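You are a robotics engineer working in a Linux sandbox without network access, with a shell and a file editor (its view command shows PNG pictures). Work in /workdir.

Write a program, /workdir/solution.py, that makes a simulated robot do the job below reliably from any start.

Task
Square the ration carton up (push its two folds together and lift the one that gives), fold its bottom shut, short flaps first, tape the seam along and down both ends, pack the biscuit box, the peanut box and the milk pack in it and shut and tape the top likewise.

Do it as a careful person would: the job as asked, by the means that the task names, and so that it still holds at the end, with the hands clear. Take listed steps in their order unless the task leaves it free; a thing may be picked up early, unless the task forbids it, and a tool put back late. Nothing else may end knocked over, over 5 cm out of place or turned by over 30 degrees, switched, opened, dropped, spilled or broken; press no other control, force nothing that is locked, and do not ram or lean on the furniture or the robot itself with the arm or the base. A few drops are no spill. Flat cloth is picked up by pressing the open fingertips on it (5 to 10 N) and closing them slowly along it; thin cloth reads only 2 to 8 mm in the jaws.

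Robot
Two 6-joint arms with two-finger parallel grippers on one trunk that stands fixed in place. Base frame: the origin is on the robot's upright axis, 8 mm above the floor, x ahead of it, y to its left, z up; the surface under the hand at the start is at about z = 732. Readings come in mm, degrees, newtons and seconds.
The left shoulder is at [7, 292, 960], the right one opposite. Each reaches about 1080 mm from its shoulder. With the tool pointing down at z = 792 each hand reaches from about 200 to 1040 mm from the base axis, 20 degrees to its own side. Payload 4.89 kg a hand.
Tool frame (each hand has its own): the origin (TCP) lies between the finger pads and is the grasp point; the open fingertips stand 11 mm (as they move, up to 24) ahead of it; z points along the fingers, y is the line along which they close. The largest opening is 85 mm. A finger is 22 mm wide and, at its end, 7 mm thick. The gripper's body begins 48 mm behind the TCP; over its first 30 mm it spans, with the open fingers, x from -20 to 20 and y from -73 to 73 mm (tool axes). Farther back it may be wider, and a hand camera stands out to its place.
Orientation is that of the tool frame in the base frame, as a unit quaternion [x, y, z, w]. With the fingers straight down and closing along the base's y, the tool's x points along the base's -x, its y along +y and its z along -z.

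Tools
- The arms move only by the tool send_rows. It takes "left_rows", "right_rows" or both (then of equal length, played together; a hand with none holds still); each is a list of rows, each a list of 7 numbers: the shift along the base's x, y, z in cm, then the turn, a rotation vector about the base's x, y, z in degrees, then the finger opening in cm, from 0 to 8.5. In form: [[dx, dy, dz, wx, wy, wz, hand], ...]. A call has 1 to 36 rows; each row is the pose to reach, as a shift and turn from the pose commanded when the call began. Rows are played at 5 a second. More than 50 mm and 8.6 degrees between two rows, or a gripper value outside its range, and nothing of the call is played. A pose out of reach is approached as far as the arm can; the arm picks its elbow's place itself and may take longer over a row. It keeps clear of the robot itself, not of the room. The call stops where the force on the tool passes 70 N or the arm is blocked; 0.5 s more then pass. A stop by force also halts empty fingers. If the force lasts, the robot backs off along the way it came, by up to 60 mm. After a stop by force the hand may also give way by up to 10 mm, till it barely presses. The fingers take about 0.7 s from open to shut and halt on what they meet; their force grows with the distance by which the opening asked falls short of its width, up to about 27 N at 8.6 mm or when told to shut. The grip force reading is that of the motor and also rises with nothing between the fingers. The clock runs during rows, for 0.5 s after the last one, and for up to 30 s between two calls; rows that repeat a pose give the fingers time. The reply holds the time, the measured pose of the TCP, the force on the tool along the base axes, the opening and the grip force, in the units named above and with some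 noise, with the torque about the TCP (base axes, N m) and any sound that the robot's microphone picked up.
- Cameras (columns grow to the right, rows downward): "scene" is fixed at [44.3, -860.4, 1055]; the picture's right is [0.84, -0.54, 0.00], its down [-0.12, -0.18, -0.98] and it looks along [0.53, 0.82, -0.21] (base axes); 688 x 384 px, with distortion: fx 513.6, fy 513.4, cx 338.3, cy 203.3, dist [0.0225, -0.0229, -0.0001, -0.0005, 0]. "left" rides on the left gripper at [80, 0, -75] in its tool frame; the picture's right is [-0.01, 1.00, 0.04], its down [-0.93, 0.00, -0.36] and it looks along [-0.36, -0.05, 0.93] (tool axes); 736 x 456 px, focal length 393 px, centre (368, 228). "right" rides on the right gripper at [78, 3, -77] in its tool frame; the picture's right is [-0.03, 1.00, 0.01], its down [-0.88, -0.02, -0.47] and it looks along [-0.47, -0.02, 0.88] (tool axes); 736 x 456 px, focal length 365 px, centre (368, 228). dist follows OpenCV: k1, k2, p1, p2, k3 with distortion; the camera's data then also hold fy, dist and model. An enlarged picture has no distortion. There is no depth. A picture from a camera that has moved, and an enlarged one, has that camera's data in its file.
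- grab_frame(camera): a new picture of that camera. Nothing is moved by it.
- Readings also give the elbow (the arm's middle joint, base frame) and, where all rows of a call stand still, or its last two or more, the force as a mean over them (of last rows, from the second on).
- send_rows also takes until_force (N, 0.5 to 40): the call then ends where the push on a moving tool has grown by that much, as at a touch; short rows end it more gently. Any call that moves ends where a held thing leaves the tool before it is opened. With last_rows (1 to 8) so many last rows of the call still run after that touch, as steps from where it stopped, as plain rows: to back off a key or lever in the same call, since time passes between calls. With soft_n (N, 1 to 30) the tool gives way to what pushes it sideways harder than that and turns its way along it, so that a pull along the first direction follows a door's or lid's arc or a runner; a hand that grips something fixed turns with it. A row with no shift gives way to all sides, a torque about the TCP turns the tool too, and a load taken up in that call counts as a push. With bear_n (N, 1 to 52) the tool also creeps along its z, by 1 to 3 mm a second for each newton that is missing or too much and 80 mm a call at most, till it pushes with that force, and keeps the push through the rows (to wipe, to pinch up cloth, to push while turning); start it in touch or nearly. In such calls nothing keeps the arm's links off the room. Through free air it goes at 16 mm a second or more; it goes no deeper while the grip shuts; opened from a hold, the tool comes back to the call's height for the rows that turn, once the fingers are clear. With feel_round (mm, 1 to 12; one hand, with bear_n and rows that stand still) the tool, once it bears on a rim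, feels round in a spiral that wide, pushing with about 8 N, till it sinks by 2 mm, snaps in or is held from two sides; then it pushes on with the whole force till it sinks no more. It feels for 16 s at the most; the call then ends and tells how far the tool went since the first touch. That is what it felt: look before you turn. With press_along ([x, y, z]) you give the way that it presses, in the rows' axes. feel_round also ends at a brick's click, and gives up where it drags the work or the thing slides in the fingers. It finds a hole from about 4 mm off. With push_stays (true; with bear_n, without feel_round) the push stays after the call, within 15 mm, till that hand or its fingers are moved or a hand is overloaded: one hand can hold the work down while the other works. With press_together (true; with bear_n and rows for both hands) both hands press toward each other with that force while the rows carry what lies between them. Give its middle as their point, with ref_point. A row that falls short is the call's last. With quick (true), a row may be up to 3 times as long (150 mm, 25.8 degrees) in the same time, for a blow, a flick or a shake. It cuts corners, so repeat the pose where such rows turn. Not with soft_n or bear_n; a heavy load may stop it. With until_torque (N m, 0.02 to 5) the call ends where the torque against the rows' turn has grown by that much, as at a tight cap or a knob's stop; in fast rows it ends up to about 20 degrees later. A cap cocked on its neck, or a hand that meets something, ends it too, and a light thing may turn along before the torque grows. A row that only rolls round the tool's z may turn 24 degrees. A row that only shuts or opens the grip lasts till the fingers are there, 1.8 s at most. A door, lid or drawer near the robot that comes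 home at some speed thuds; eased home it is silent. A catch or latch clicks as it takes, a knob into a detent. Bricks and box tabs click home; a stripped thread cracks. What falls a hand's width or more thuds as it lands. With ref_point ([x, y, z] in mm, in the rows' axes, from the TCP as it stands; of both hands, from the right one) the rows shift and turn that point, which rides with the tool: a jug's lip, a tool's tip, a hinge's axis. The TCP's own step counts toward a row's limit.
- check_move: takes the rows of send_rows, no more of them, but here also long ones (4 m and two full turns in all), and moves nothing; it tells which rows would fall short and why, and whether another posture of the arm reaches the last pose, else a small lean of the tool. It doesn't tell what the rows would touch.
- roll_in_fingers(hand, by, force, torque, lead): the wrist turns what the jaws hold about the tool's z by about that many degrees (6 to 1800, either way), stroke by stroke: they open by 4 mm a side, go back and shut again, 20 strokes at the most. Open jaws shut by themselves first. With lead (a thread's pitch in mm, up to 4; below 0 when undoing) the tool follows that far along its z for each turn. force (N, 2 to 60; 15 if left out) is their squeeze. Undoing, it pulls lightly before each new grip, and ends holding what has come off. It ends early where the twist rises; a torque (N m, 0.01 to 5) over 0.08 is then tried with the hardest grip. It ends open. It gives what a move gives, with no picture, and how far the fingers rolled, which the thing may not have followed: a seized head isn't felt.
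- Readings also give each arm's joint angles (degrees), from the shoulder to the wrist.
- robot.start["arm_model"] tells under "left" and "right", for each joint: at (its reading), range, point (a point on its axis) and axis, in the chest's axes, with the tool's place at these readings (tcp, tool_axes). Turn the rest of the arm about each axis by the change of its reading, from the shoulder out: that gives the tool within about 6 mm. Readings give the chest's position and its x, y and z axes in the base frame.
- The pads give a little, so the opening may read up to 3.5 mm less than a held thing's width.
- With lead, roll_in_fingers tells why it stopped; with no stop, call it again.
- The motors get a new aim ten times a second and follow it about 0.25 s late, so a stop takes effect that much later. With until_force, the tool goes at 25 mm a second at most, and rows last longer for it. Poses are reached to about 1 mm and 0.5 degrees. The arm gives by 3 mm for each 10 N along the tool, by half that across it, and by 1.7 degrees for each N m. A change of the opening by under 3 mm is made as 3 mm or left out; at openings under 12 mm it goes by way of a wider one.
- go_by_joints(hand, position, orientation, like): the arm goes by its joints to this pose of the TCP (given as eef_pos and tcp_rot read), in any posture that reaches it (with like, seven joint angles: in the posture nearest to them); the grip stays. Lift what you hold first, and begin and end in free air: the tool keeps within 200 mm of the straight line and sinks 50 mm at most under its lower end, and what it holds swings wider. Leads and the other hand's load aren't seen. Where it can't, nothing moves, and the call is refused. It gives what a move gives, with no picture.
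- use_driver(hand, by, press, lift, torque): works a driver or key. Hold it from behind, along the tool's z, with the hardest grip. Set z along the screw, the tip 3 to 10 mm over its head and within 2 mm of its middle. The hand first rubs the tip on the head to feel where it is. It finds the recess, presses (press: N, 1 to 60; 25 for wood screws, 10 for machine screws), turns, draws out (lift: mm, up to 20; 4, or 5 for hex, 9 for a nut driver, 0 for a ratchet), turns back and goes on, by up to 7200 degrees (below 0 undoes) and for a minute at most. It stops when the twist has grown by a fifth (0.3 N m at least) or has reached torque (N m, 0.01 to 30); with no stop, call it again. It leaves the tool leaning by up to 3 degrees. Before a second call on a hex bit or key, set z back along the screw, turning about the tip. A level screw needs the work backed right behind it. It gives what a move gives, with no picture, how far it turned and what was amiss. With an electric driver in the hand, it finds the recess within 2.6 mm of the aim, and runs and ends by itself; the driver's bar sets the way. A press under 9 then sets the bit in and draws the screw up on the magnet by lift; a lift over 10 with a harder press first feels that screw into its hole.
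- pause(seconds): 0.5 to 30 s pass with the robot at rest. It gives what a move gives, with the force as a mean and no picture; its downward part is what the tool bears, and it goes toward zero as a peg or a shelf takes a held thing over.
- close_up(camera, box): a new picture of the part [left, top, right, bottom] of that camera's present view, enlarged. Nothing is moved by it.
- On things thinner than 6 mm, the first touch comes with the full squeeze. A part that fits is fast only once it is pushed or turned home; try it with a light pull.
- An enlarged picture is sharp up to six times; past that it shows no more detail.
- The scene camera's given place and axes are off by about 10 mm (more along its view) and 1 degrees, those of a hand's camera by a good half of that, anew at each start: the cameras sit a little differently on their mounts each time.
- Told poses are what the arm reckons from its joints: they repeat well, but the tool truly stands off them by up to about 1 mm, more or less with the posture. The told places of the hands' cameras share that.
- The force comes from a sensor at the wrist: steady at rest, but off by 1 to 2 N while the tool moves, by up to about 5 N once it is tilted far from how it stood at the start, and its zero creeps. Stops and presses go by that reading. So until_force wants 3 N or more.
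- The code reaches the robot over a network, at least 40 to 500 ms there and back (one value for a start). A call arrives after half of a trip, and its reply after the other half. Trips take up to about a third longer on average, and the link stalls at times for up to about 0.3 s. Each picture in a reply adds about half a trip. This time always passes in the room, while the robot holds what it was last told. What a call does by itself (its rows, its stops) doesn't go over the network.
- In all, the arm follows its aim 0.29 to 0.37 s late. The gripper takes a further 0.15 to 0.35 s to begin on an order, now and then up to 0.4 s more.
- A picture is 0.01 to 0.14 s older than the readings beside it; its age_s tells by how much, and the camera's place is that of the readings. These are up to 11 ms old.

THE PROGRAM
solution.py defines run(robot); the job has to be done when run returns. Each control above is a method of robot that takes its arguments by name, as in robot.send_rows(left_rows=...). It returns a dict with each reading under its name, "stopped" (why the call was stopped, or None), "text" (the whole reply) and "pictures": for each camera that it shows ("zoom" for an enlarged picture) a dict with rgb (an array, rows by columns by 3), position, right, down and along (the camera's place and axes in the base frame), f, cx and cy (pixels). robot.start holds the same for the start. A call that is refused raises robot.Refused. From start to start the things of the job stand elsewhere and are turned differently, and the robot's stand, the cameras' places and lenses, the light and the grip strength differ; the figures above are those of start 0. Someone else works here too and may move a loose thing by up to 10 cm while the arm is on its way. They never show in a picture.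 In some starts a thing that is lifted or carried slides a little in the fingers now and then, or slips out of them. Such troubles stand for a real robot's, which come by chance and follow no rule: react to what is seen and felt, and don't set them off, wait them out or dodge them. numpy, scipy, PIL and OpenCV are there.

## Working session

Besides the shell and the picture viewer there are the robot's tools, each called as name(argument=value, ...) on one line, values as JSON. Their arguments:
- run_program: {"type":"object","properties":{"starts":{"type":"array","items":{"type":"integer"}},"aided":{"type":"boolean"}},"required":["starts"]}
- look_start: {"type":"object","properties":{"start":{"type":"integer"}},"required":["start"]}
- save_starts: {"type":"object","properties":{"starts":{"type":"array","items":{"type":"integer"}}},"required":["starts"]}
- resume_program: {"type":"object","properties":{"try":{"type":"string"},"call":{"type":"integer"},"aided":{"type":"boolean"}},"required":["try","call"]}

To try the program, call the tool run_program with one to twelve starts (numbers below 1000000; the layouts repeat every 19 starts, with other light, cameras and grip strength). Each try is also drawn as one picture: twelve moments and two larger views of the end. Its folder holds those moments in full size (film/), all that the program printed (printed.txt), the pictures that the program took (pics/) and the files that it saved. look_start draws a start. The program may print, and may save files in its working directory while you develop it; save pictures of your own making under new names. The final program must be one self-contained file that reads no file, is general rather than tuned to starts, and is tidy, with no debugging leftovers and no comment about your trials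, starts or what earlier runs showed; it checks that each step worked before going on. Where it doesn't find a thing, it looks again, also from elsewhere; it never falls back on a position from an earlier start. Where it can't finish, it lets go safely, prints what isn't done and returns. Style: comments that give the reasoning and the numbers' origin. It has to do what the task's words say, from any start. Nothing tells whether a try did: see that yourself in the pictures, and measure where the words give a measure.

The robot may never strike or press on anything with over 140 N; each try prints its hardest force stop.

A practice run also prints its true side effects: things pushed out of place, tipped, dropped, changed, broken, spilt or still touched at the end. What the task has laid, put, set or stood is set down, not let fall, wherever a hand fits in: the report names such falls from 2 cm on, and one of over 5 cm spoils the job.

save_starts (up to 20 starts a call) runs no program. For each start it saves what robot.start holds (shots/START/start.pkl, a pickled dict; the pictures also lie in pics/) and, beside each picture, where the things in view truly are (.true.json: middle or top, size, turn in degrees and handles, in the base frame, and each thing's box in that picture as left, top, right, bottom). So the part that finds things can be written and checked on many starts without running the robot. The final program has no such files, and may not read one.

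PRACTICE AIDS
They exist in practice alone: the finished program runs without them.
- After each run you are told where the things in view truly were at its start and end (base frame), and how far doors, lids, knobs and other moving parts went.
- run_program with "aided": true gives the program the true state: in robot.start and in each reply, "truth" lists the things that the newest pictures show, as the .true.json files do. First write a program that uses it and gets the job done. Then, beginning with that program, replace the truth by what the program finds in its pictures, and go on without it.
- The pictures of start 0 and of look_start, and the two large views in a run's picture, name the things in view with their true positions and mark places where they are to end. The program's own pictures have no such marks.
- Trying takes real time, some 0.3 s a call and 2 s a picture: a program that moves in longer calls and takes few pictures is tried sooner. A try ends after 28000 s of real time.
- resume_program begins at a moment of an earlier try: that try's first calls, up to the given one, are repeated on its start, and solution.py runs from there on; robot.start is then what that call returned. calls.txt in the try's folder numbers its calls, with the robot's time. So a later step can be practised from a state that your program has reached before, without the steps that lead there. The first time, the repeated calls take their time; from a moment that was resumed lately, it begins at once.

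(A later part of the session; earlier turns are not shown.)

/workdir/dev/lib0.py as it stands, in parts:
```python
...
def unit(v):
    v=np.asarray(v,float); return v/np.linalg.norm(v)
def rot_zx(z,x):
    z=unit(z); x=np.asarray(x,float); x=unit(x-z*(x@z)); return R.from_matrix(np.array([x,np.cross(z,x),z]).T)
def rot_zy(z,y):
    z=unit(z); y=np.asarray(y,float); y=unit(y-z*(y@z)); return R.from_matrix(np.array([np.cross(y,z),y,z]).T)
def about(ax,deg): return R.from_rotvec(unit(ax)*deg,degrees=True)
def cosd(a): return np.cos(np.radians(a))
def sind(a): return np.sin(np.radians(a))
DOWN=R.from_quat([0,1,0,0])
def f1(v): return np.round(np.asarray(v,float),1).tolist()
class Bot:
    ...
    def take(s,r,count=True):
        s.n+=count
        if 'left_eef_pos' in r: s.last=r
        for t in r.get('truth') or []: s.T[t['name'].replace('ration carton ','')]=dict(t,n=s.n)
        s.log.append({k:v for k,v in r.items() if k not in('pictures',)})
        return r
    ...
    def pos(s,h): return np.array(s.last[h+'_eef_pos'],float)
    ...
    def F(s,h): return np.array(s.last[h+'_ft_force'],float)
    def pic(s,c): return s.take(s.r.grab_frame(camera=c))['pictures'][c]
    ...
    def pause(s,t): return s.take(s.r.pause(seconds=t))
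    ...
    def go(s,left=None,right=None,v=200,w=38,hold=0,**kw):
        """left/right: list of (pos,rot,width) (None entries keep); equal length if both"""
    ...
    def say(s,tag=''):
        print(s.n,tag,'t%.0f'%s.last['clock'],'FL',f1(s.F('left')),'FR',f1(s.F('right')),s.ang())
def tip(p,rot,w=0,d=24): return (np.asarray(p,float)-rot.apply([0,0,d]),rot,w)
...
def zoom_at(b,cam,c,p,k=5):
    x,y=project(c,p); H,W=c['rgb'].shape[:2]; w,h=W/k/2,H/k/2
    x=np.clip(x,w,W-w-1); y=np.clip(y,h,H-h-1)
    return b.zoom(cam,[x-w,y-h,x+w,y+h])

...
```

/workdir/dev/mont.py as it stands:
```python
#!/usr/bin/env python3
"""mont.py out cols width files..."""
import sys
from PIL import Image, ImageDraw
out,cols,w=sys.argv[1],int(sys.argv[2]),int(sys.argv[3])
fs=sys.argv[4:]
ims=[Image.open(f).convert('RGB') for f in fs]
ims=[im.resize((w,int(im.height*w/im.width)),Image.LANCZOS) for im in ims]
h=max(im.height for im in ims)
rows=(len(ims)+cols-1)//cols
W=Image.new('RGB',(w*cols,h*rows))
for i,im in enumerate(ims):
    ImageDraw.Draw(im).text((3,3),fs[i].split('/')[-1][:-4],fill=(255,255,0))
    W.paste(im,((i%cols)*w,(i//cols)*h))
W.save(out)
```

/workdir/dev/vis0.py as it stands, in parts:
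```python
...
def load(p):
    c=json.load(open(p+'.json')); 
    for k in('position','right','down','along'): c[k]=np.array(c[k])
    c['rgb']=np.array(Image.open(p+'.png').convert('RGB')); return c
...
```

run_program(starts=[9], aided=true)

```text
start 9: the program ran to its end; ended at 66 s after 28 calls; force stops 0; side effects: none; picture: runs/011_start9/film.png
truly, at the start (base frame, mm): ration carton middle [664.0, -227.0, 739.0], turned -91.0 degrees; biscuit box middle [840.0, 89.0, 756.0], turned -165.0 degrees; ration carton inside top [614.0, -226.0, 811.0], turned -91.0 degrees; peanut box middle [834.0, 228.0, 754.0], turned 133.0 degrees; milk pack middle [739.0, 8.0, 788.0], turned -100.0 degrees; ration carton back bottom flap middle [570.0, -365.0, 748.0], turned to 0.0 degrees (shut 90.0, open 0.0); ration carton right bottom flap middle [573.0, -400.0, 742.0], turned to -0.0 degrees (shut 90.0, open 0.0); ration carton back wall middle [661.0, -367.0, 748.0], turned to 178.0 degrees (shut 90.0, open 0.0); ration carton right wall middle [661.0, -402.0, 742.0], turned to 2.0 degrees (shut 90.0, open 0.0); red tape gun middle [660.0, -577.0, 766.0], turned -25.0 degrees; ration carton right top flap middle [748.0, -403.0, 742.0], turned to -0.0 degrees (shut 90.0, open 0.0); ration carton back top flap middle [753.0, -368.0, 748.0], turned to 0.0 degrees (shut 90.0, open 0.0); ration carton front bottom flap middle [572.0, -225.0, 739.0], turned to 0.0 degrees (shut 90.0, open 0.0); ration carton left bottom flap middle [577.0, -190.0, 746.0], turned to 0.0 degrees (shut 90.0, open 0.0); ration carton left wall middle [664.0, -192.0, 746.0], turned to 2.0 degrees (shut 90.0, open 0.0); ration carton front top flap middle [755.0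, -229.0, 739.0], turned to 0.0 degrees (shut 90.0, open 0.0)
truly, at the end (base frame, mm): ration carton middle [592.0, -225.0, 864.0], turned -90.0 degrees; biscuit box middle [840.0, 89.0, 756.0], turned -165.0 degrees; peanut box middle [834.0, 228.0, 754.0], turned 133.0 degrees; milk pack middle [739.0, 8.0, 788.0], turned -100.0 degrees; ration carton left bottom flap middle [664.0, -154.0, 927.0], turned to 71.0 degrees (shut 90.0, open 0.0); ration carton right bottom flap middle [664.0, -300.0, 927.0], turned to 72.2 degrees (shut 90.0, open 0.0); ration carton left wall middle [665.0, -120.0, 864.0], turned to 89.1 degrees (shut 90.0, open 0.0); ration carton right wall middle [664.0, -333.0, 864.0], turned to 89.1 degrees (shut 90.0, open 0.0); ration carton front bottom flap middle [592.0, -225.0, 955.0], turned to 0.0 degrees (shut 90.0, open 0.0); ration carton back bottom flap middle [736.0, -228.0, 955.0], turned to 0.0 degrees (shut 90.0, open 0.0); ration carton back wall middle [736.0, -228.0, 864.0], turned to 90.9 degrees (shut 90.0, open 0.0); ration carton left top flap middle [665.0, -120.0, 777.0], turned to 0.0 degrees (shut 90.0, open 0.0); ration carton right top flap middle [663.0, -333.0, 777.0], turned to -0.0 degrees (shut 90.0, open 0.0); ration carton front top flap middle [593.0, -225.0, 773.0], turned to 0.6 degrees (shut 90.0, open 0.0); ration carton back top flap middle [736.0, -228.0, 773.0], turned to 0.1 degrees (shut 90.0, open 0.0); red tape gun middle [660.0, -577.0, 766.0], turned -25.0 degrees
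truly, parts that move: ration carton back bottom flap turns from 90 (shut) to 0 (open) degrees: 0 at the start, 0 to 0 on the way, 0 at the end; ration carton right bottom flap turns from 90 (shut) to 0 (open) degrees: -0 at the start, -0 to 136.2 on the way, 72.2 at the end; ration carton back wall turns from 90 (shut) to 0 (open) degrees: 178 at the start, 45 to 178 on the way, 90.9 at the end; ration carton right wall turns from 90 (shut) to 0 (open) degrees: 2 at the start, 2 to 135 on the way, 89.1 at the end; ration carton right top flap turns from 90 (shut) to 0 (open) degrees: -0 at the start, -0 to -0 on the way, -0 at the end; ration carton back top flap turns from 90 (shut) to 0 (open) degrees: 0 at the start, 0 to 0.4 on the way, 0.1 at the end; ration carton front bottom flap turns from 90 (shut) to 0 (open) degrees: 0 at the start, 0 to 0 on the way, 0 at the end; ration carton left bottom flap turns from 90 (shut) to 0 (open) degrees: 0 at the start, 0 to 134 on the way, 71 at the end
3  t7 FL [0.1, 21.7, 2.6] FR [-0.3, -23.3, 0.1] W 2 B(l,r,f,b) 0 0 0 0? T 0 0 0 0 C [665, -227, 739] y-91.0 t0
4 135 t15 FL [0.2, 3.0, 0.3] FR [-0.2, -2.8, -1.2] W 135 B(l,r,f,b) 0 0 0 0 T 0 0 0 0 C [663, -258, 817] y-91.0 t48
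7 rel t30 FL [0.7, 1.5, 0.3] FR [-0.1, -0.1, -0.6] W 88 B(l,r,f,b) 0 0 0 0 T 0 0 0 0 C [664, -228, 739] y-91.0 t0
10 squeeze t34 FL [-0.7, 13.8, -0.4] FR [0.3, -11.3, -1.7] W 90 B(l,r,f,b) 0 0? 0 0 T 0 0 0 0 C [664, -227, 739] y-91.0 t0
12 turned t38 FL [2.7, 12.2, -0.7] FR [0.5, -12.9, -1.9] W 89 B(l,r,f,b) 0 0 0 0 T 0 0 0 0 C [593, -225, 878] y-91.0 t90
13 down t40 FL [3.0, 12.5, 0.3] FR [0.6, -12.5, 1.2] W 89 B(l,r,f,b) 0 0 0 0 T 0 0 0 0 C [593, -225, 864] y-91.0 t90
15 stand t41 FL [2.8, 1.2, -0.2] FR [0.6, -1.6, -1.4] W 89 B(l,r,f,b) 0 0 0 0 T 0 0 0 0 C [593, -226, 864] y-91.0 t90
18 sf 90 t48 FL [-0.3, 3.4, 5.6] FR [1.0, -3.3, 4.4] W 89 B(l,r,f,b) 85 85 0 0 T 0 0 0 0 C [593, -225, 864] y-91.0 t90
20 rel t50 FL [0.0, 0.3, 0.4] FR [0.2, -0.7, -0.3] W 89 B(l,r,f,b) 43 43 0 0 T 0 0 0 0 C [593, -225, 864] y-91.0 t90
22 sf 110 t55 FL [-0.2, -1.7, 5.2] FR [-0.2, 0.9, 4.7] W 89 B(l,r,f,b) 105 108 0 0 T 0 0 0 0 C [593, -225, 864] y-90.0 t90
24 rel t58 FL [0.2, 0.3, 0.6] FR [0.1, -0.1, -0.6] W 89 B(l,r,f,b) 55 56 0 0 T 0 0 0 0 C [593, -225, 864] y-90.0 t90
26 sf 130 t64 FL [-0.3, -4.6, 4.0] FR [1.4, 4.4, 1.8] W 89 B(l,r,f,b) 134 136 0 0 T 0 0 0 0 C [592, -225, 864] y-90.0 t90
28 rel t66 FL [0.1, 0.4, 0.0] FR [-0.2, -0.3, -0.5] W 89 B(l,r,f,b) 71 72 0 0 T 0 0 0 0 C [592, -225, 864] y-90.0 t90
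real 96
```

```bash
cd /workdir
cat > dev/e10.py <<'EOF'
def main(b):
    b.pic('scene')
    c=(np.array(b.T['left wall']['centre'])+b.T['right wall']['centre'])/2; u=unit((np.array(b.T['right wall']['centre'])-b.T['left wall']['centre'])*[1,1,0]); v=np.cross(Z,u)
    o=c.copy(); o[2]=737.3
    P=lambda x,y,z:o+x*u+y*v+z*Z
    def edge(p,r,w=0): return (np.asarray(p)-r.apply([-11,0,24 if w==0 else 11]),r,w)
    RR=lambda t:rot_zx(-Z*cosd(t)-u*sind(t),u); RL=lambda t:rot_zx(-Z*cosd(t)+u*sind(t),-u)
    def rep(tag): b.pic('scene'); b.say(tag)
    def run2(W,**k): b.go(left=[w[0] for w in W],right=[w[1] for w in W],**k)
    def sf(al,r=55):
        t=np.interp(al,[0,90],[15,15]); x=106.75-r*sind(al)+1.75*cosd(al); z=178+r*cosd(al)+1.75*sind(al)
        z+=max(0,22*sind(al+t-90))
        return edge(P(-x,0,z),RL(t)),edge(P(x,0,z),RR(t))
    for T in (10,25):
        run2([sf(a) for a in range(60,131,10)],v=60,hold=2); b.say(); b.pause(T); rep('sf')
        run2([sf(a) for a in range(100,39,-20)],v=100); rep('rel')
    b.pause(20); rep('later')
    # near long flap: right hand holds a short flap's hinge down, left folds
    rr=RR(0)
    rn=lambda t:rot_zx(-Z*cosd(t)+v*sind(t),-v)
    def lf(al,r=55):
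        t=np.interp(al,[0,70],[15,0]); x=71.75-r*sind(al)+1.75*cosd(al); z=182+r*cosd(al)+1.75*sind(al)
        return edge(P(-45,-x,z),rn(t)),edge(P(45,x,z),about(Z,180)*rn(t))
    rR=about(Z,90)*RR(15)
    def lf(al,r=50):
        t=20; x=71.75-r*sind(al)+1.75*cosd(al); z=182+r*cosd(al)+1.75*sind(al)+max(0,22*sind(al+t-90))
        return edge(P(0,-x,z),rn(t)),edge(P(0,x,z),about(Z,180)*rn(t))
    up=lambda w,d:(w[0]+d*Z,w[1],w[2])
    run2([(up(b.cmd['left'],70),up(b.cmd['right'],70))])
    l,r=lf(-25)
    rows=lambda h,w:[[*map(float,(w[0]-b.cmd[h][0])/10),*map(float,(w[1]*b.cmd[h][1].inv()).as_rotvec(degrees=True)),0]]
    print(b.take(b.r.check_move(left_rows=rows('left',up(l,60)),right_rows=rows('right',up(r,60)))))
    b.go(left=(up(l,60)[0]-100*u-60*v,l[1]))
    b.go(right=up(r,60)); b.go(left=[(up(l,60)[0]-60*v,),up(l,60)]); rep('above')
    run2([lf(-25)]+[lf(a) for a in range(0,91,10)],v=60,hold=3); rep('lf')
    b.pause(30); rep('30s')
    run2([lf(a) for a in (80,60,40,20)],v=100); rep('rel')
EOF
cat dev/lib0.py dev/e10.py > solution.py
```

```text
(no output)
```

resume_program(try="011_start9", call=27, aided=true)

```text
start 9: the program ran to its end; ended at 145 s after 19 calls; force stops 0; side effects: none; picture: runs/012_start9/film.png
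truly, at the start (base frame, mm): ration carton middle [664.0, -227.0, 739.0], turned -91.0 degrees; biscuit box middle [840.0, 89.0, 756.0], turned -165.0 degrees; ration carton inside top [614.0, -226.0, 811.0], turned -91.0 degrees; peanut box middle [834.0, 228.0, 754.0], turned 133.0 degrees; milk pack middle [739.0, 8.0, 788.0], turned -100.0 degrees; ration carton back bottom flap middle [570.0, -365.0, 748.0], turned to 0.0 degrees (shut 90.0, open 0.0); ration carton right bottom flap middle [573.0, -400.0, 742.0], turned to -0.0 degrees (shut 90.0, open 0.0); ration carton back wall middle [661.0, -367.0, 748.0], turned to 178.0 degrees (shut 90.0, open 0.0); ration carton right wall middle [661.0, -402.0, 742.0], turned to 2.0 degrees (shut 90.0, open 0.0); red tape gun middle [660.0, -577.0, 766.0], turned -25.0 degrees; ration carton right top flap middle [748.0, -403.0, 742.0], turned to -0.0 degrees (shut 90.0, open 0.0); ration carton back top flap middle [753.0, -368.0, 748.0], turned to 0.0 degrees (shut 90.0, open 0.0); ration carton front bottom flap middle [572.0, -225.0, 739.0], turned to 0.0 degrees (shut 90.0, open 0.0); ration carton left bottom flap middle [577.0, -190.0, 746.0], turned to 0.0 degrees (shut 90.0, open 0.0); ration carton left wall middle [664.0, -192.0, 746.0], turned to 2.0 degrees (shut 90.0, open 0.0); ration carton front top flap middle [755.0, -229.0, 739.0], turned to 0.0 degrees (shut 90.0, open 0.0)
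truly, at the end (base frame, mm): ration carton middle [592.0, -225.0, 864.0], turned -90.0 degrees; biscuit box middle [840.0, 89.0, 756.0], turned -165.0 degrees; peanut box middle [834.0, 228.0, 754.0], turned 133.0 degrees; milk pack middle [739.0, 8.0, 788.0], turned -100.0 degrees; ration carton back bottom flap middle [736.0, -228.0, 955.0], turned to 0.0 degrees (shut 90.0, open 0.0); ration carton front bottom flap middle [592.0, -225.0, 955.0], turned to 0.0 degrees (shut 90.0, open 0.0); ration carton right bottom flap middle [664.0, -298.0, 920.0], turned to 83.1 degrees (shut 90.0, open 0.0); ration carton left bottom flap middle [664.0, -155.0, 921.0], turned to 82.1 degrees (shut 90.0, open 0.0); ration carton back wall middle [736.0, -228.0, 864.0], turned to 91.0 degrees (shut 90.0, open 0.0); ration carton left wall middle [665.0, -120.0, 864.0], turned to 89.0 degrees (shut 90.0, open 0.0); ration carton right wall middle [663.0, -334.0, 864.0], turned to 89.0 degrees (shut 90.0, open 0.0); ration carton back top flap middle [735.0, -228.0, 773.0], turned to 0.3 degrees (shut 90.0, open 0.0); ration carton front top flap middle [592.0, -225.0, 773.0], turned to 0.9 degrees (shut 90.0, open 0.0); ration carton left top flap middle [665.0, -120.0, 777.0], turned to 0.0 degrees (shut 90.0, open 0.0); ration carton right top flap middle [663.0, -334.0, 777.0], turned to -0.0 degrees (shut 90.0, open 0.0); leaflet middle [1063.0, -387.0, 870.0], turned -98.0 degrees
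truly, parts that move: ration carton back bottom flap turns from 90 (shut) to 0 (open) degrees: 0 at the start, 0 to 0 on the way, 0 at the end; ration carton right bottom flap turns from 90 (shut) to 0 (open) degrees: -0 at the start, -0 to 137.5 on the way, 83.1 at the end; ration carton back wall turns from 90 (shut) to 0 (open) degrees: 178 at the start, 45 to 178 on the way, 91 at the end; ration carton right wall turns from 90 (shut) to 0 (open) degrees: 2 at the start, 2 to 135 on the way, 89 at the end; ration carton right top flap turns from 90 (shut) to 0 (open) degrees: -0 at the start, -0 to -0 on the way, -0 at the end; ration carton back top flap turns from 90 (shut) to 0 (open) degrees: 0 at the start, 0 to 0.4 on the way, 0.3 at the end; ration carton front bottom flap turns from 90 (shut) to 0 (open) degrees: 0 at the start, 0 to 0 on the way, 0 at the end; ration carton left bottom flap turns from 90 (shut) to 0 (open) degrees: 0 at the start, 0 to 136.2 on the way, 82.1 at the end
{'name': 'ration carton left bottom flap', 'centre': [664.0, -155.0, 921.0], 'handles': [[685.0, -183.0, 924.0]], 'moves': 'turns', 'axis': [1.0, -0.03, 0.0], 'pivot': [665.0, -120.0, 916.0], 'now': 82.1, 'shut_open': [90.0, 0.0]}, {'name': 'ration carton back bottom flap', 'centre': [736.0, -228.0, 955.0], 'handles': [[735.0, -262.0, 983.0]], 'moves': 'turns', 'axis': [-0.01, -1.0, 0.0], 'pivot': [736.0, -228.0, 920.0], 'now': 0.0, 'shut_open': [90.0, 0.0]}, {'name': 'ration carton front bottom flap', 'centre': [592.0, -225.0, 955.0], 'handles': [[592.0, -191.0, 983.0]], 'moves': 'turns', 'axis': [0.01, 1.0, 0.0], 'pivot': [592.0, -225.0, 920.0], 'now': 0.0, 'shut_open': [90.0, 0.0]}, {'name': 'ration carton right wall', 'centre': [663.0, -334.0, 864.0], 'moves': 'turns', 'axis':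 [0.0, 0.0, 1.0], 'pivot': [593.0, -330.0, 864.0], 'now': 89.0, 'shut_open': [90.0, 0.0]}, {'name': 'ration carton left wall', 'centre': [665.0, -120.0, 864.0], 'moves': 'turns', 'axis': [0.0, 0.0, 1.0], 'pivot': [735.0, -123.0, 864.0], 'now': 89.0, 'shut_open': [90.0, 0.0]}, {'name': 'ration carton back wall', 'centre': [736.0, -228.0, 864.0], 'moves': 'turns', 'axis': [0.0, 0.0, 1.0], 'pivot': [733.0, -333.0, 864.0], 'now': 91.0, 'shut_open': [90.0, 0.0]}, {'name': 'ration carton right top flap', 'centre': [663.0, -334.0, 777.0], 'handles': [[663.0, -334.0, 749.0]], 'moves': 'turns', 'axis': [1.0, -0.03, 0.0], 'pivot': [663.0, -334.0, 812.0], 'now': -0.0, 'shut_open': [90.0, 0.0]}, {'name': 'ration carton left top flap', 'centre': [665.0, -120.0, 777.0], 'handles': [[665.0, -120.0, 749.0]], 'moves': 'turns', 'axis': [-1.0, 0.03, 0.0], 'pivot': [665.0, -120.0, 812.0], 'now': 0.0, 'shut_open': [90.0, 0.0]}, {'name': 'ration carton back top flap', 'centre': [735.0, -228.0, 773.0], 'handles': [[735.0, -228.0, 745.0]], 'moves': 'turns', 'axis': [0.01, 1.0, 0.0], 'pivot': [736.0, -228.0, 808.0], 'now': 0.3, 'shut_open': [90.0, 0.0]}, {'name': 'ration carton front top flap', 'centre': [592.0, -225.0, 773.0], 'handles': [[593.0, -225.0, 745.0]], 'moves': 'turns', 'axis': [-0.01, -1.0, 0.0], 'pivot': [592.0, -225.0, 808.0], 'now': 0.9, 'shut_open': [90.0, 0.0]}], 'pictures': {}}
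   call 18 ['left hand out of reach, approached as far as the arm can: row 1 (row 1: the arm would meet the other arm; short by 25.0 mm and 0.0 degrees)']
   call 18 left OFF by 110 0
ABORT
19  t145 FL [-1.1, 0.4, 0.8] FR [0.4, -1.2, -0.5] W 89 B(l,r,f,b) 82 83 0 0 T 0 0 0 0 C [592, -225, 864] y-90.0 t90
real 85
```

```bash
cd /workdir; head -12 runs/012_start9/printed.txt | cut -c1-420; dev/mont.py dev/m.png 2 688 $(ls runs/012_start9/pics/*scene.png | tail -2)
```

```text
2  t70 FL [0.4, -4.7, 2.8] FR [1.1, 3.8, 1.8] W 89 B(l,r,f,b) 135 136 0 0 T 0 0 0 0 C [592, -225, 864] y-90.0 t90
4 sf t81 FL [0.3, -4.0, 2.5] FR [1.2, 3.0, 1.6] W 89 B(l,r,f,b) 136 137 0 0 T 0 0 0 0 C [592, -225, 864] y-90.0 t90
6 rel t83 FL [0.7, 0.2, 0.5] FR [0.3, -0.6, -0.4] W 89 B(l,r,f,b) 82 82 0 0 T 0 0 0 0 C [592, -225, 864] y-90.0 t90
7  t86 FL [-0.5, -4.3, 1.9] FR [-0.3, 3.0, 1.9] W 89 B(l,r,f,b) 135 137 0 0 T 0 0 0 0 C [592, -225, 864] y-90.0 t90
9 sf t112 FL [-0.3, -3.9, 2.4] FR [-0.1, 2.8, 1.7] W 89 B(l,r,f,b) 135 137 0 0 T 0 0 0 0 C [592, -225, 864] y-90.0 t90
11 rel t115 FL [0.0, 0.4, 1.1] FR [0.3, -0.2, 0.0] W 89 B(l,r,f,b) 82 83 0 0 T 0 0 0 0 C [592, -225, 864] y-90.0 t90
13 later t136 FL [-0.3, 0.6, 1.0] FR [0.2, -0.5, -0.4] W 89 B(l,r,f,b) 82 83 0 0 T 0 0 0 0 C [592, -225, 864] y-90.0 t90
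{'stopped': None, 'text': 'left hand would fall short: row 1 (row 1: the arm would meet the other arm; short by 13.0 mm and 8.0 degrees; another posture of the arm reaches the last pose)\nright hand would fall short: row 1 (row 1: the arm would meet the other arm; short by 9.0 mm and 5.0 degrees; another posture of the arm reaches the last pose)', 'left hand would fall short': 'row 1 (row 1: the arm would meet the ot
   call 18 ['left hand out of reach, approached as far as the arm can: row 1 (row 1: the arm would meet the other arm; short by 25.0 mm and 0.0 degrees)']
   call 18 left OFF by 110 0
ABORT
19  t145 FL [-1.1, 0.4, 0.8] FR [0.4, -1.2, -0.5] W 89 B(l,r,f,b) 82 83 0 0 T 0 0 0 0 C [592, -225, 864] y-90.0 t90
```

View /workdir/dev/m.png

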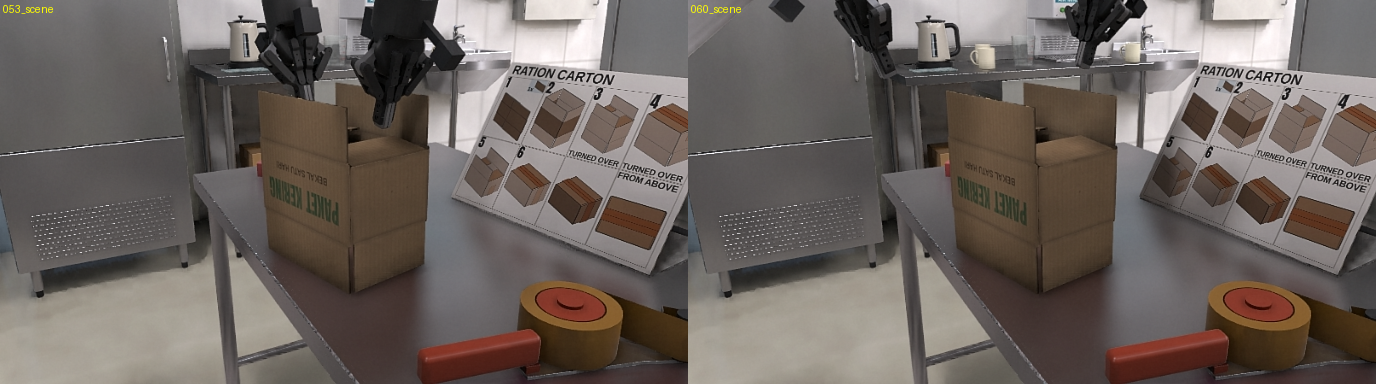

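```bash
cd /workdir
cat > dev/e11.py <<'EOF'
def main(b):
    sc=b.r.start['pictures']['scene']
    c=b.T['ration carton']; a=c['yaw']; u=np.array([cosd(a),sind(a),0]); v=np.cross(Z,u)
    o=np.array(c['centre']); o[2]=c['foot_top_z'][0]+0.3
    P=lambda x,y,z:o+x*u+y*v+z*Z
    g=b.T['red tape gun']; G=about(Z,g['yaw']); go=np.array(g['centre']); go[2]=o[2]
    tau=45; gr=rot_zy([sind(tau),0,-cosd(tau)],[0,1,0]); gp=np.array([-72,-16,39.]); roller=np.array([137,-54,28.])
    r0=G*gr; p0=go+G.apply(gp)
    b.go(right=[(p0+120*Z,r0,60),(p0+50*Z,)],left=tip(P(-30,0,60),rot_zx(-Z+0.3*u,-u))); b.pic('right')
    b.go(right=(p0,),v=40,left=tip(P(-30,0,5),rot_zx(-Z+0.3*u,-u))); b.say('at handle')
    b.go(right=(None,None,0),hold=4); b.say('grip %s'%b.last['right_gripper_width']); b.pic('right')
    b.go(right=(p0+60*Z,),v=60,hold=4); b.say('lift %s'%b.last['right_ft_torque']); b.pic('right'); print(b.T['red tape gun'])
    def gun(p,el,d=-v):
        gx=-(d*cosd(el)+Z*sind(el)); gz=np.cross(Z,d); Gr=rot_zx(gz,gx)
        return (p+Gr.apply(gp-roller),Gr*gr,0)
    b.go(right=[(p0+200*Z,),gun(P(200,80,120),60),gun(P(170,80,45),60)],hold=4); b.say('over %s'%b.last['right_ft_torque']); F0=b.F('right'); b.pic('right')
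    def rep(t,pic=True):
        print(b.n,t,f1(b.F('right')-F0),f1(b.last['right_ft_torque']),b.last['right_gripper_width'])
        if pic: zoom_at(b,'scene',sc,P(170,10,50),3)
    b.go(right=gun(P(170,80,5),60),v=20,until_force=6); h=45-(gun(P(170,80,45),60)[0]-b.pos('right'))[2]; print('touch',h)
    h-=6
    b.go(right=gun(P(170,80,h),60),v=20,hold=4); rep('press')
    for y in (60,30,-20):
        b.go(right=gun(P(170,y,h),60),v=40,hold=3); rep('roll %d'%y,y<0)
    b.go(right=gun(P(170,-40,h+30),60),v=40,hold=3); rep('lift')
    b.go(right=gun(P(170,-60,h),60),v=40,hold=3); rep('down')
    for el in (90,115,130,145):
        b.go(right=[gun(P(170,-60,h),e) for e in (el-10,el-5,el)],v=100,hold=3); rep('el %d'%el,el>120)
    b.go(right=gun(P(170,-70,h+40),145),v=40,hold=3); rep('up')
    print([k for k in b.T])
EOF
cat dev/lib0.py dev/e11.py > solution.py
```

```text
(no output)
```

run_program(starts=[9], aided=true)

```text
start 9: the program ran to its end; ended at 44 s after 26 calls; force stops 0; side effects: wj carton left is still touched; wj gun is still touched; picture: runs/013_start9/film.png
truly, at the start (base frame, mm): ration carton middle [664.0, -227.0, 739.0], turned -91.0 degrees; biscuit box middle [840.0, 89.0, 756.0], turned -165.0 degrees; ration carton inside top [614.0, -226.0, 811.0], turned -91.0 degrees; peanut box middle [834.0, 228.0, 754.0], turned 133.0 degrees; milk pack middle [739.0, 8.0, 788.0], turned -100.0 degrees; ration carton back bottom flap middle [570.0, -365.0, 748.0], turned to 0.0 degrees (shut 90.0, open 0.0); ration carton right bottom flap middle [573.0, -400.0, 742.0], turned to -0.0 degrees (shut 90.0, open 0.0); ration carton back wall middle [661.0, -367.0, 748.0], turned to 178.0 degrees (shut 90.0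, open 0.0); ration carton right wall middle [661.0, -402.0, 742.0], turned to 2.0 degrees (shut 90.0, open 0.0); red tape gun middle [660.0, -577.0, 766.0], turned -25.0 degrees; ration carton right top flap middle [748.0, -403.0, 742.0], turned to -0.0 degrees (shut 90.0, open 0.0); ration carton back top flap middle [753.0, -368.0, 748.0], turned to 0.0 degrees (shut 90.0, open 0.0); ration carton front bottom flap middle [572.0, -225.0, 739.0], turned to 0.0 degrees (shut 90.0, open 0.0); ration carton left bottom flap middle [577.0, -190.0, 746.0], turned to 0.0 degrees (shut 90.0, open 0.0); ration carton left wall middle [664.0, -192.0, 746.0], turned to 2.0 degrees (shut 90.0, open 0.0); ration carton front top flap middle [755.0, -229.0, 739.0], turned to 0.0 degrees (shut 90.0, open 0.0)
truly, at the end (base frame, mm): ration carton middle [664.0, -227.0, 743.0], turned -91.0 degrees; biscuit box middle [840.0, 89.0, 756.0], turned -165.0 degrees; ration carton inside top [615.0, -229.0, 815.0], turned -91.0 degrees; peanut box middle [834.0, 228.0, 754.0], turned 133.0 degrees; milk pack middle [739.0, 8.0, 788.0], turned -100.0 degrees; ration carton left wall middle [665.0, -192.0, 750.0], turned to 2.0 degrees (shut 90.0, open 0.0); red tape gun middle [747.0, -401.0, 830.0], turned 177.0 degrees; ration carton left top flap middle [753.0, -194.0, 750.0], turned to 0.0 degrees (shut 90.0, open 0.0); ration carton left bottom flap middle [578.0, -191.0, 750.0], turned to 0.0 degrees (shut 90.0, open 0.0); ration carton front top flap middle [756.0, -229.0, 743.0], turned to 0.0 degrees (shut 90.0, open 0.0); ration carton front bottom flap middle [573.0, -225.0, 743.0], turned to 0.0 degrees (shut 90.0, open 0.0); ration carton back top flap middle [753.0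, -369.0, 747.0], turned to 0.3 degrees (shut 90.0, open 0.0); ration carton right top flap middle [748.0, -404.0, 739.0], turned to 0.1 degrees (shut 90.0, open 0.0); ration carton back wall middle [661.0, -367.0, 747.0], turned to 178.0 degrees (shut 90.0, open 0.0); ration carton right wall middle [661.0, -402.0, 739.0], turned to 2.0 degrees (shut 90.0, open 0.0); ration carton back bottom flap middle [570.0, -365.0, 747.0], turned to 0.5 degrees (shut 90.0, open 0.0)
truly, parts that move: ration carton back bottom flap turns from 90 (shut) to 0 (open) degrees: 0 at the start, 0 to 0.5 on the way, 0.5 at the end; ration carton right bottom flap turns from 90 (shut) to 0 (open) degrees: -0 at the start, -0 to -0 on the way, 0 at the end; ration carton back wall turns from 90 (shut) to 0 (open) degrees: 178 at the start, 178 to 178 on the way, 178 at the end; ration carton right wall turns from 90 (shut) to 0 (open) degrees: 2 at the start, 2 to 2 on the way, 2 at the end; ration carton right top flap turns from 90 (shut) to 0 (open) degrees: -0 at the start, -0.1 to 0.1 on the way, 0.1 at the end; ration carton back top flap turns from 90 (shut) to 0 (open) degrees: 0 at the start, 0 to 0.5 on the way, 0.3 at the end; ration carton front bottom flap turns from 90 (shut) to 0 (open) degrees: 0 at the start, 0 to 0 on the way, 0 at the end; ration carton left bottom flap turns from 90 (shut) to 0 (open) degrees: 0 at the start, 0 to 0 on the way, 0 at the end
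3 at handle t6 FL [-3.5, 2.6, 13.7] FR [0.3, 0.8, -1.2] W 2 B(l,r,f,b) 0 0 0 0 T 0 0? 0 0 C [664, -227, 739] y-91.0 t0
4 grip 22.0 t9 FL [-3.0, 1.6, 13.3] FR [1.2, 0.3, 1.9] W 2 B(l,r,f,b) 0 0 0 0 T 0 0? 0 0 C [664, -227, 739] y-91.0 t0
6 lift [-0.03, 0.23, -0.16] t12 FL [-3.1, 2.0, 13.7] FR [-0.1, 0.6, -6.0] W 2 B(l,r,f,b) 0 0 0 0 T 0 0? 0 0 C [664, -227, 739] y-91.0 t0
{'name': 'red tape gun', 'centre': [660.0, -576.0, 825.0], 'size': [307.0, 125.0, 58.0], 'yaw': -25.0, 'tilt': 0, 'foot_top_z': [795.0, 855.0], 'handles': [[568.0, -552.0, 826.0]], 'n': 7}
8 over [0.09, 0.3, -0.01] t18 FL [-3.0, 2.0, 13.5] FR [0.0, -0.2, -5.4] W 2 B(l,r,f,b) 0 0? 0 0 T 0 0 0 0 C [664, -227, 739] y-91.0 t0
   call 10 ["stopped in row 8 (right hand): the force on the tool changed by as much as was asked; the commanded pose now lies on the row's line, as far along as the tool got"]
touch 25.300690609052367
11 press [-0.7, -0.4, 11.5] [0.2, -0.4, 0.0] 22.0
13 roll 60 [1.1, -0.1, 8.4] [0.1, -0.6, -0.1] 22.0
14 roll 30 [1.3, 0.0, 9.7] [0.1, -0.7, 0.0] 22.0
15 roll -20 [1.5, -0.3, 9.4] [0.1, -0.7, 0.0] 22.0
17 lift [0.4, -0.1, -0.5] [0.1, 0.3, 0.0] 22.0
19 down [-0.5, 0.2, 11.4] [0.2, -0.4, 0.1] 22.0
21 el 90 [1.0, -1.1, 21.7] [0.1, 0.6, 0.0] 22.0
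22 el 115 [0.3, -1.6, 10.9] [0.1, 1.3, 0.1] 22.4
23 el 130 [-0.5, -4.4, 22.5] [0.4, 1.0, 0.1] 22.4
   call 25 ['right hand out of reach, approached as far as the arm can: row 3 (row 3: joint 3 at its end (1 is at the shoulder); short by 14.0 mm and 4.0 degrees)']
   call 25 right OFF by 31 1
ABORT
26  t44 FL [0.1, -0.2, 10.6] FR [7.8, -8.6, 37.6] W 2 B(l,r,f,b) 0 0? 0 0 T 0 0 0 0 C [664, -227, 743] y-91.0 t2
real 71
```

```bash
cd /workdir; P=runs/013_start9/pics; dev/mont.py dev/m.png 3 520 $(ls $P/*zoom.png) $(ls $P/*scene.png | tail -1) $(ls $P/*right.png | tail -3)
```

```text
(no output)
```

View /workdir/dev/m.png

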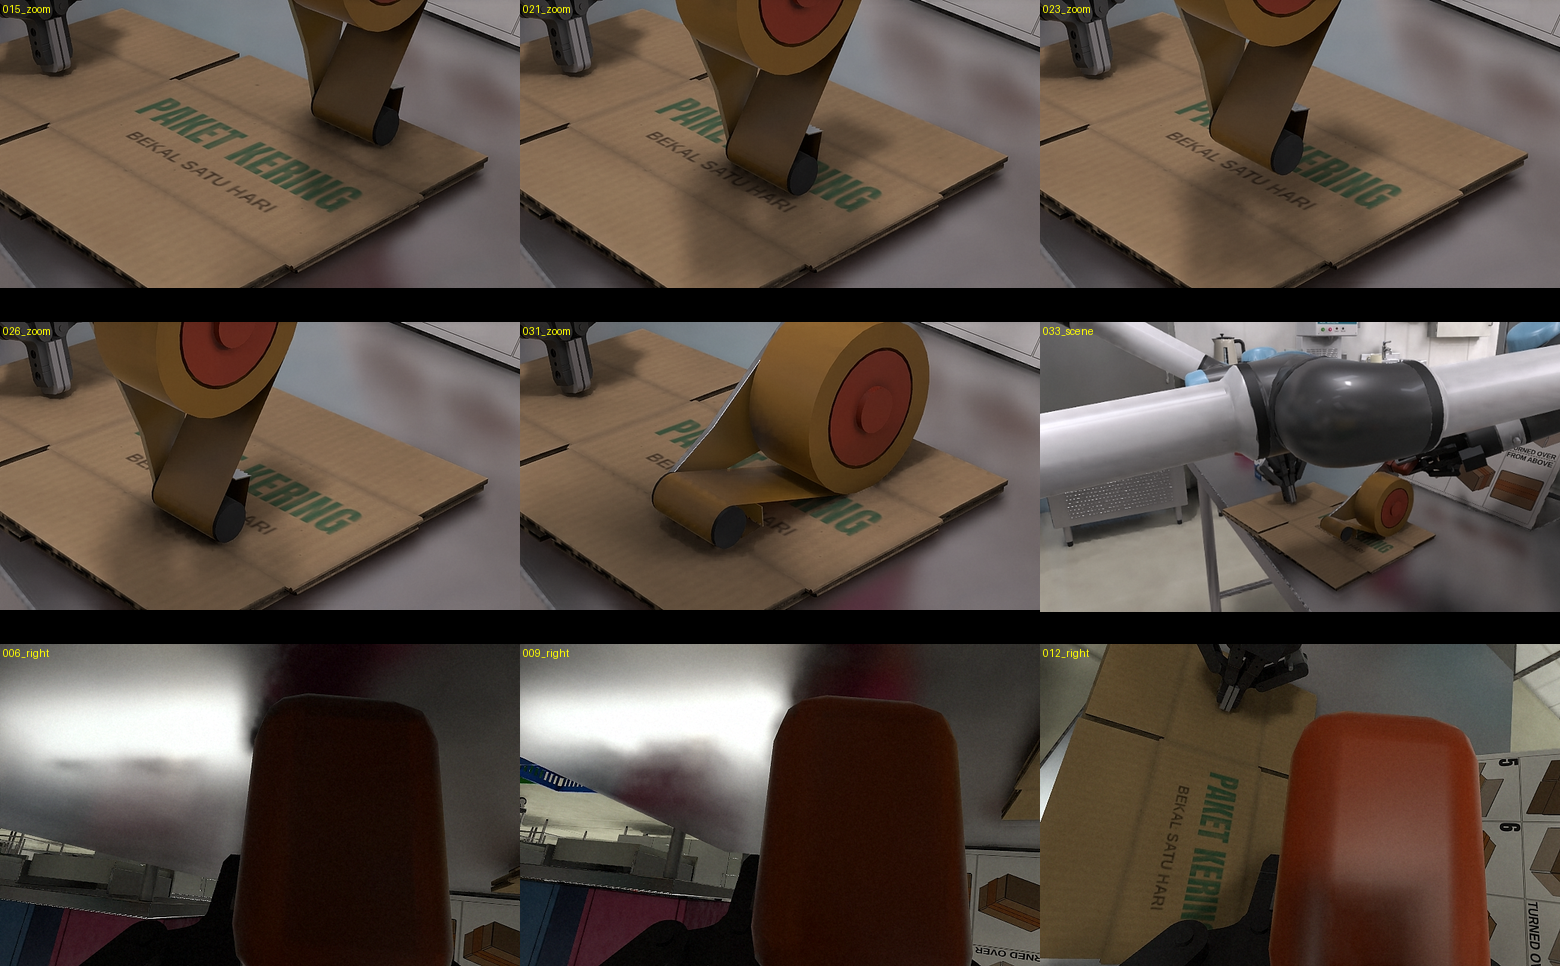

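```bash
cd /workdir
cat > dev/kin.py <<'EOF'
import numpy as np
from scipy.spatial.transform import Rotation as R
Z=np.array([0,0,1.])
def arm(h,p,M):
    s=1 if h=='left' else -1
    base=np.array([60,420.*s,960]); z=M[:,2]; w=p-242*z; r=w-base
    rho=np.hypot(r[0],r[1]); psi=np.arctan2(r[1],r[0])+s*np.arcsin(min(1,134/rho))
    e=np.array([np.cos(psi),np.sin(psi),0]); n=np.cross(Z,e)
    d=np.cross(z,n); d/=np.linalg.norm(d)
    w2=w-100*d; w1=w2+s*127*n
    a,b=(w2-base)@e,(w2-base)[2]; L=np.hypot(a,b)
    q4=np.arccos(np.clip((L*L-425**2-392**2)/(2*425*392),-1,1))
    q2=np.arctan2(a,b)-np.arctan2(392*np.sin(q4),425+392*np.cos(q4))
    el=base-s*7*n+425*(e*np.sin(q2)+Z*np.cos(q2))
    q5=q2+q4+np.arctan2(d[2],d@e); q6=np.arccos(-s*z@n)
    q7=s*np.arctan2(-M[:,0]@np.cross(d,z),-M[:,0]@d)
    return np.degrees([-s*psi,q2,0,q4,q5,q6,q7*1]),dict(el=el,w1=w1,w2=w2,w=w,p=p,L=L)
EOF
cd dev; python3 - <<'EOF'
from kin import *
import pickle
np.set_printoptions(precision=0,suppress=True,linewidth=200)
for run,idx in(('012_start9',[2,18]),('006_start0',[15]),('013_start9',[8,23])):
    L=pickle.load(open(f'../runs/{run}/log.pkl','rb'))
    for i in idx:
        r=L[i]
        for h in('left','right'):
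            q,P=arm(h,np.array(r[h+'_eef_pos']),R.from_quat(r[h+'_tcp_rot']).as_matrix())
            print(run,i,h,r[h+'_joint angles'],q,r[h+'_elbow']); print('     ',*[f'{k}{v}' for k,v in P.items()])
EOF
```

```text
012_start9 2 left [30.0, 45.5, 0.0, 62.1, 115.2, 76.8, -59.6] [ 30.  45.   0.  62. 115.  77. -60.] [319.2, 262.8, 1257.8]
      el[ 319.  263. 1258.] w1[ 643.   76. 1139.] w2[ 579.  -34. 1139.] w[ 665.  -83. 1153.] p[ 665. -147.  919.] L699.944585345733
012_start9 2 right [-8.0, 21.2, 0.0, 99.5, 118.6, 75.0, -97.8] [ -8.  21.   0.  99. 119.  75. -98.] [213.1, -433.9, 1355.9]
      el[ 213. -434. 1356.] w1[ 547. -481. 1157.] w2[ 564. -355. 1157.] w[ 663. -369. 1153.] p[ 664. -306.  919.] L528.5346029406408
012_start9 18 left [46.0, 22.9, 0.0, 82.9, 120.3, 104.1, 43.7] [ 46.  23.   0.  83. 120. 104.  44.] [169.9, 296.0, 1350.9]
      el[ 170.  296. 1351.] w1[ 432.   25. 1244.] w2[ 341.  -63. 1244.] w[ 408. -133. 1269.] p[ 491. -134. 1042.] L612.6853173841541
012_start9 18 right [4.1, 52.0, 0.0, 26.0, 58.2, 88.4, -175.4] [   4.   52.    0.   26.   58.   88. -175.] [393.0, -388.9, 1222.1]
      el[ 394. -389. 1221.] w1[ 776. -361. 1303.] w2[ 767. -235. 1303.] w[ 861. -228. 1269.] p[ 779. -227. 1042.] L796.5500486644903
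006_start0 15 left [5.9, 4.9, 0.0, 153.8, 174.4, 48.6, -66.8] [  6.   5.   0. 154. 174.  48. -67.] [96.2, 409.2, 1383.0]
      el[  94.  409. 1384.] w1[ 236.  395. 1018.] w2[ 223.  269. 1018.] w[ 319.  259. 1045.] p[351.  94. 870.] L186.60258287106967
006_start0 15 right [35.8, 17.0, 0.0, 120.7, 120.7, 123.2, -60.5] [ 36.  17.   0. 121. 121. 123. -60.] [157.1, -341.9, 1366.1]
      el[ 156. -342. 1367.] w1[ 370. -187. 1077.] w2[ 296.  -84. 1077.] w[ 373.  -28. 1048.] p[ 403. -170.  854.] L404.9322864838453
013_start9 8 left [32.3, 58.4, 0.0, 61.3, 128.6, 76.0, -57.6] [ 32.  58.   0.  61. 129.  76. -58.] [362.0, 221.1, 1182.9]
      el[ 362.  221. 1183.] w1[650.  38. 989.] w2[582. -69. 989.] w[ 665. -122. 1004.] p[ 665. -190.  772.] L702.8407350591445
013_start9 8 right [-31.1, 15.2, 0.0, 111.2, 122.2, 37.8, 45.3] [-31.  15.   0. 111. 122.  38.  45.] [159.1, -471.1, 1369.9]
      el[ 159. -471. 1370.] w1[ 429. -634. 1138.] w2[ 494. -525. 1138.] w[ 580. -577. 1130.] p[ 669. -408.  982.] L461.8367527130841
013_start9 23 left [32.3, 58.2, 0.0, 61.3, 128.5, 76.0, -57.6] [ 32.  58.   0.  61. 129.  76. -58.] [361.1, 221.0, 1184.0]
      el[ 361.  221. 1185.] w1[649.  39. 992.] w2[582. -69. 992.] w[ 665. -121. 1008.] p[ 665. -191.  776.] L702.750972128484
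013_start9 23 right [-20.7, 61.3, 0.0, 37.4, 46.1, 59.5, 72.6] [-21.  61.   0.  38.  46.  60.  72.] [411.1, -545.1, 1164.2]
      el[ 411. -545. 1165.] w1[ 773. -682. 1106.] w2[ 818. -564. 1106.] w[ 875. -585. 1026.] p[ 764. -412.  900.] L773.5126407545267
```

```bash
cd /workdir && cat > dev/e12.py <<'EOF'
def main(b):
    rng=np.random.default_rng(1); out=[]
    def rr(maxt):
        az=rng.uniform(0,360); return about([cosd(az),sind(az),0],rng.uniform(0,maxt))*about(Z,rng.uniform(-110,110))*DOWN
    row=lambda h,p,r,w:[*map(float,(p-b.cmd[h][0])/10),*map(float,(r*b.cmd[h][1].inv()).as_rotvec(degrees=True)),w]
    for i in range(420):
        if i<200:
            c=np.array([rng.uniform(350,750),rng.uniform(-300,-50),rng.uniform(850,1050)])
            rl,r2=rr(40),rr(45); d=np.array([rng.uniform(-150,150),0,rng.uniform(-50,200)]); w=8.5
            path={'left':[(c+[0,300-11*k,0],rl) for k in range(36)],'right':[(c+d+[0,-130+2*k,0],r2) for k in range(36)]}
        else:
            h=('left','right')[i%2]; s=1 if h=='left' else -1
            y=s*rng.uniform(-250,720); z=rng.uniform(750,1150); r=about([0,1,0],-rng.uniform(0,30))*rr(40)
            path={h:[(np.array([560-12*k,y,z]),r) for k in range(36)]}; w=8.5
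        try: r=b.r.check_move(**{h+'_rows':[row(h,p,q,w) for p,q in path[h]] for h in path})
        except b.r.Refused as e: print(e); continue
        out.append(({h:[(p,q.as_matrix()) for p,q in path[h]] for h in path},r['text']))
    pickle.dump(out,open('probe.pkl','wb'))
EOF
cat dev/lib0.py dev/e12.py > solution.py
```

```text
(no output)
```

run_program(starts=[5], aided=true)

```text
start 5: the program ran to its end; ended at 22 s after 420 calls; force stops 0; side effects: none; picture: runs/014_start5/film.png
truly, at the start (base frame, mm): ration carton middle [781.0, -180.0, 746.0], turned -98.0 degrees; biscuit box middle [741.0, 51.0, 766.0], turned 26.0 degrees; ration carton inside top [732.0, -173.0, 818.0], turned -98.0 degrees; peanut box middle [741.0, 138.0, 762.0], turned 30.0 degrees; milk pack middle [588.0, 161.0, 792.0], turned -180.0 degrees; ration carton back bottom flap middle [671.0, -306.0, 755.0], turned to 0.0 degrees (shut 90.0, open 0.0); ration carton right bottom flap middle [670.0, -341.0, 748.0], turned to -0.0 degrees (shut 90.0, open 0.0); ration carton left bottom flap middle [699.0, -133.0, 752.0], turned to 0.0 degrees (shut 90.0, open 0.0); ration carton back wall middle [761.0, -319.0, 755.0], turned to 178.0 degrees (shut 90.0, open 0.0); ration carton front bottom flap middle [690.0, -167.0, 746.0], turned to 0.0 degrees (shut 90.0, open 0.0)
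truly, at the end (base frame, mm): ration carton middle [781.0, -180.0, 746.0], turned -98.0 degrees; biscuit box middle [741.0, 51.0, 766.0], turned 26.0 degrees; ration carton inside top [732.0, -173.0, 818.0], turned -98.0 degrees; peanut box middle [741.0, 138.0, 762.0], turned 30.0 degrees; milk pack middle [588.0, 161.0, 792.0], turned -180.0 degrees; ration carton back bottom flap middle [671.0, -306.0, 755.0], turned to 0.0 degrees (shut 90.0, open 0.0); ration carton right bottom flap middle [670.0, -341.0, 748.0], turned to -0.0 degrees (shut 90.0, open 0.0); ration carton left bottom flap middle [699.0, -133.0, 752.0], turned to 0.0 degrees (shut 90.0, open 0.0); ration carton back wall middle [761.0, -319.0, 755.0], turned to 178.0 degrees (shut 90.0, open 0.0); ration carton front bottom flap middle [690.0, -167.0, 746.0], turned to 0.0 degrees (shut 90.0, open 0.0)
truly, parts that move: ration carton back bottom flap turns from 90 (shut) to 0 (open) degrees: 0 at the start, 0 to 0 on the way, 0 at the end; ration carton right bottom flap turns from 90 (shut) to 0 (open) degrees: -0 at the start, -0 to -0 on the way, -0 at the end; ration carton left bottom flap turns from 90 (shut) to 0 (open) degrees: 0 at the start, 0 to 0 on the way, 0 at the end; ration carton back wall turns from 90 (shut) to 0 (open) degrees: 178 at the start, 178 to 178 on the way, 178 at the end; ration carton front bottom flap turns from 90 (shut) to 0 (open) degrees: 0 at the start, 0 to 0 on the way, 0 at the end
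real 85
```

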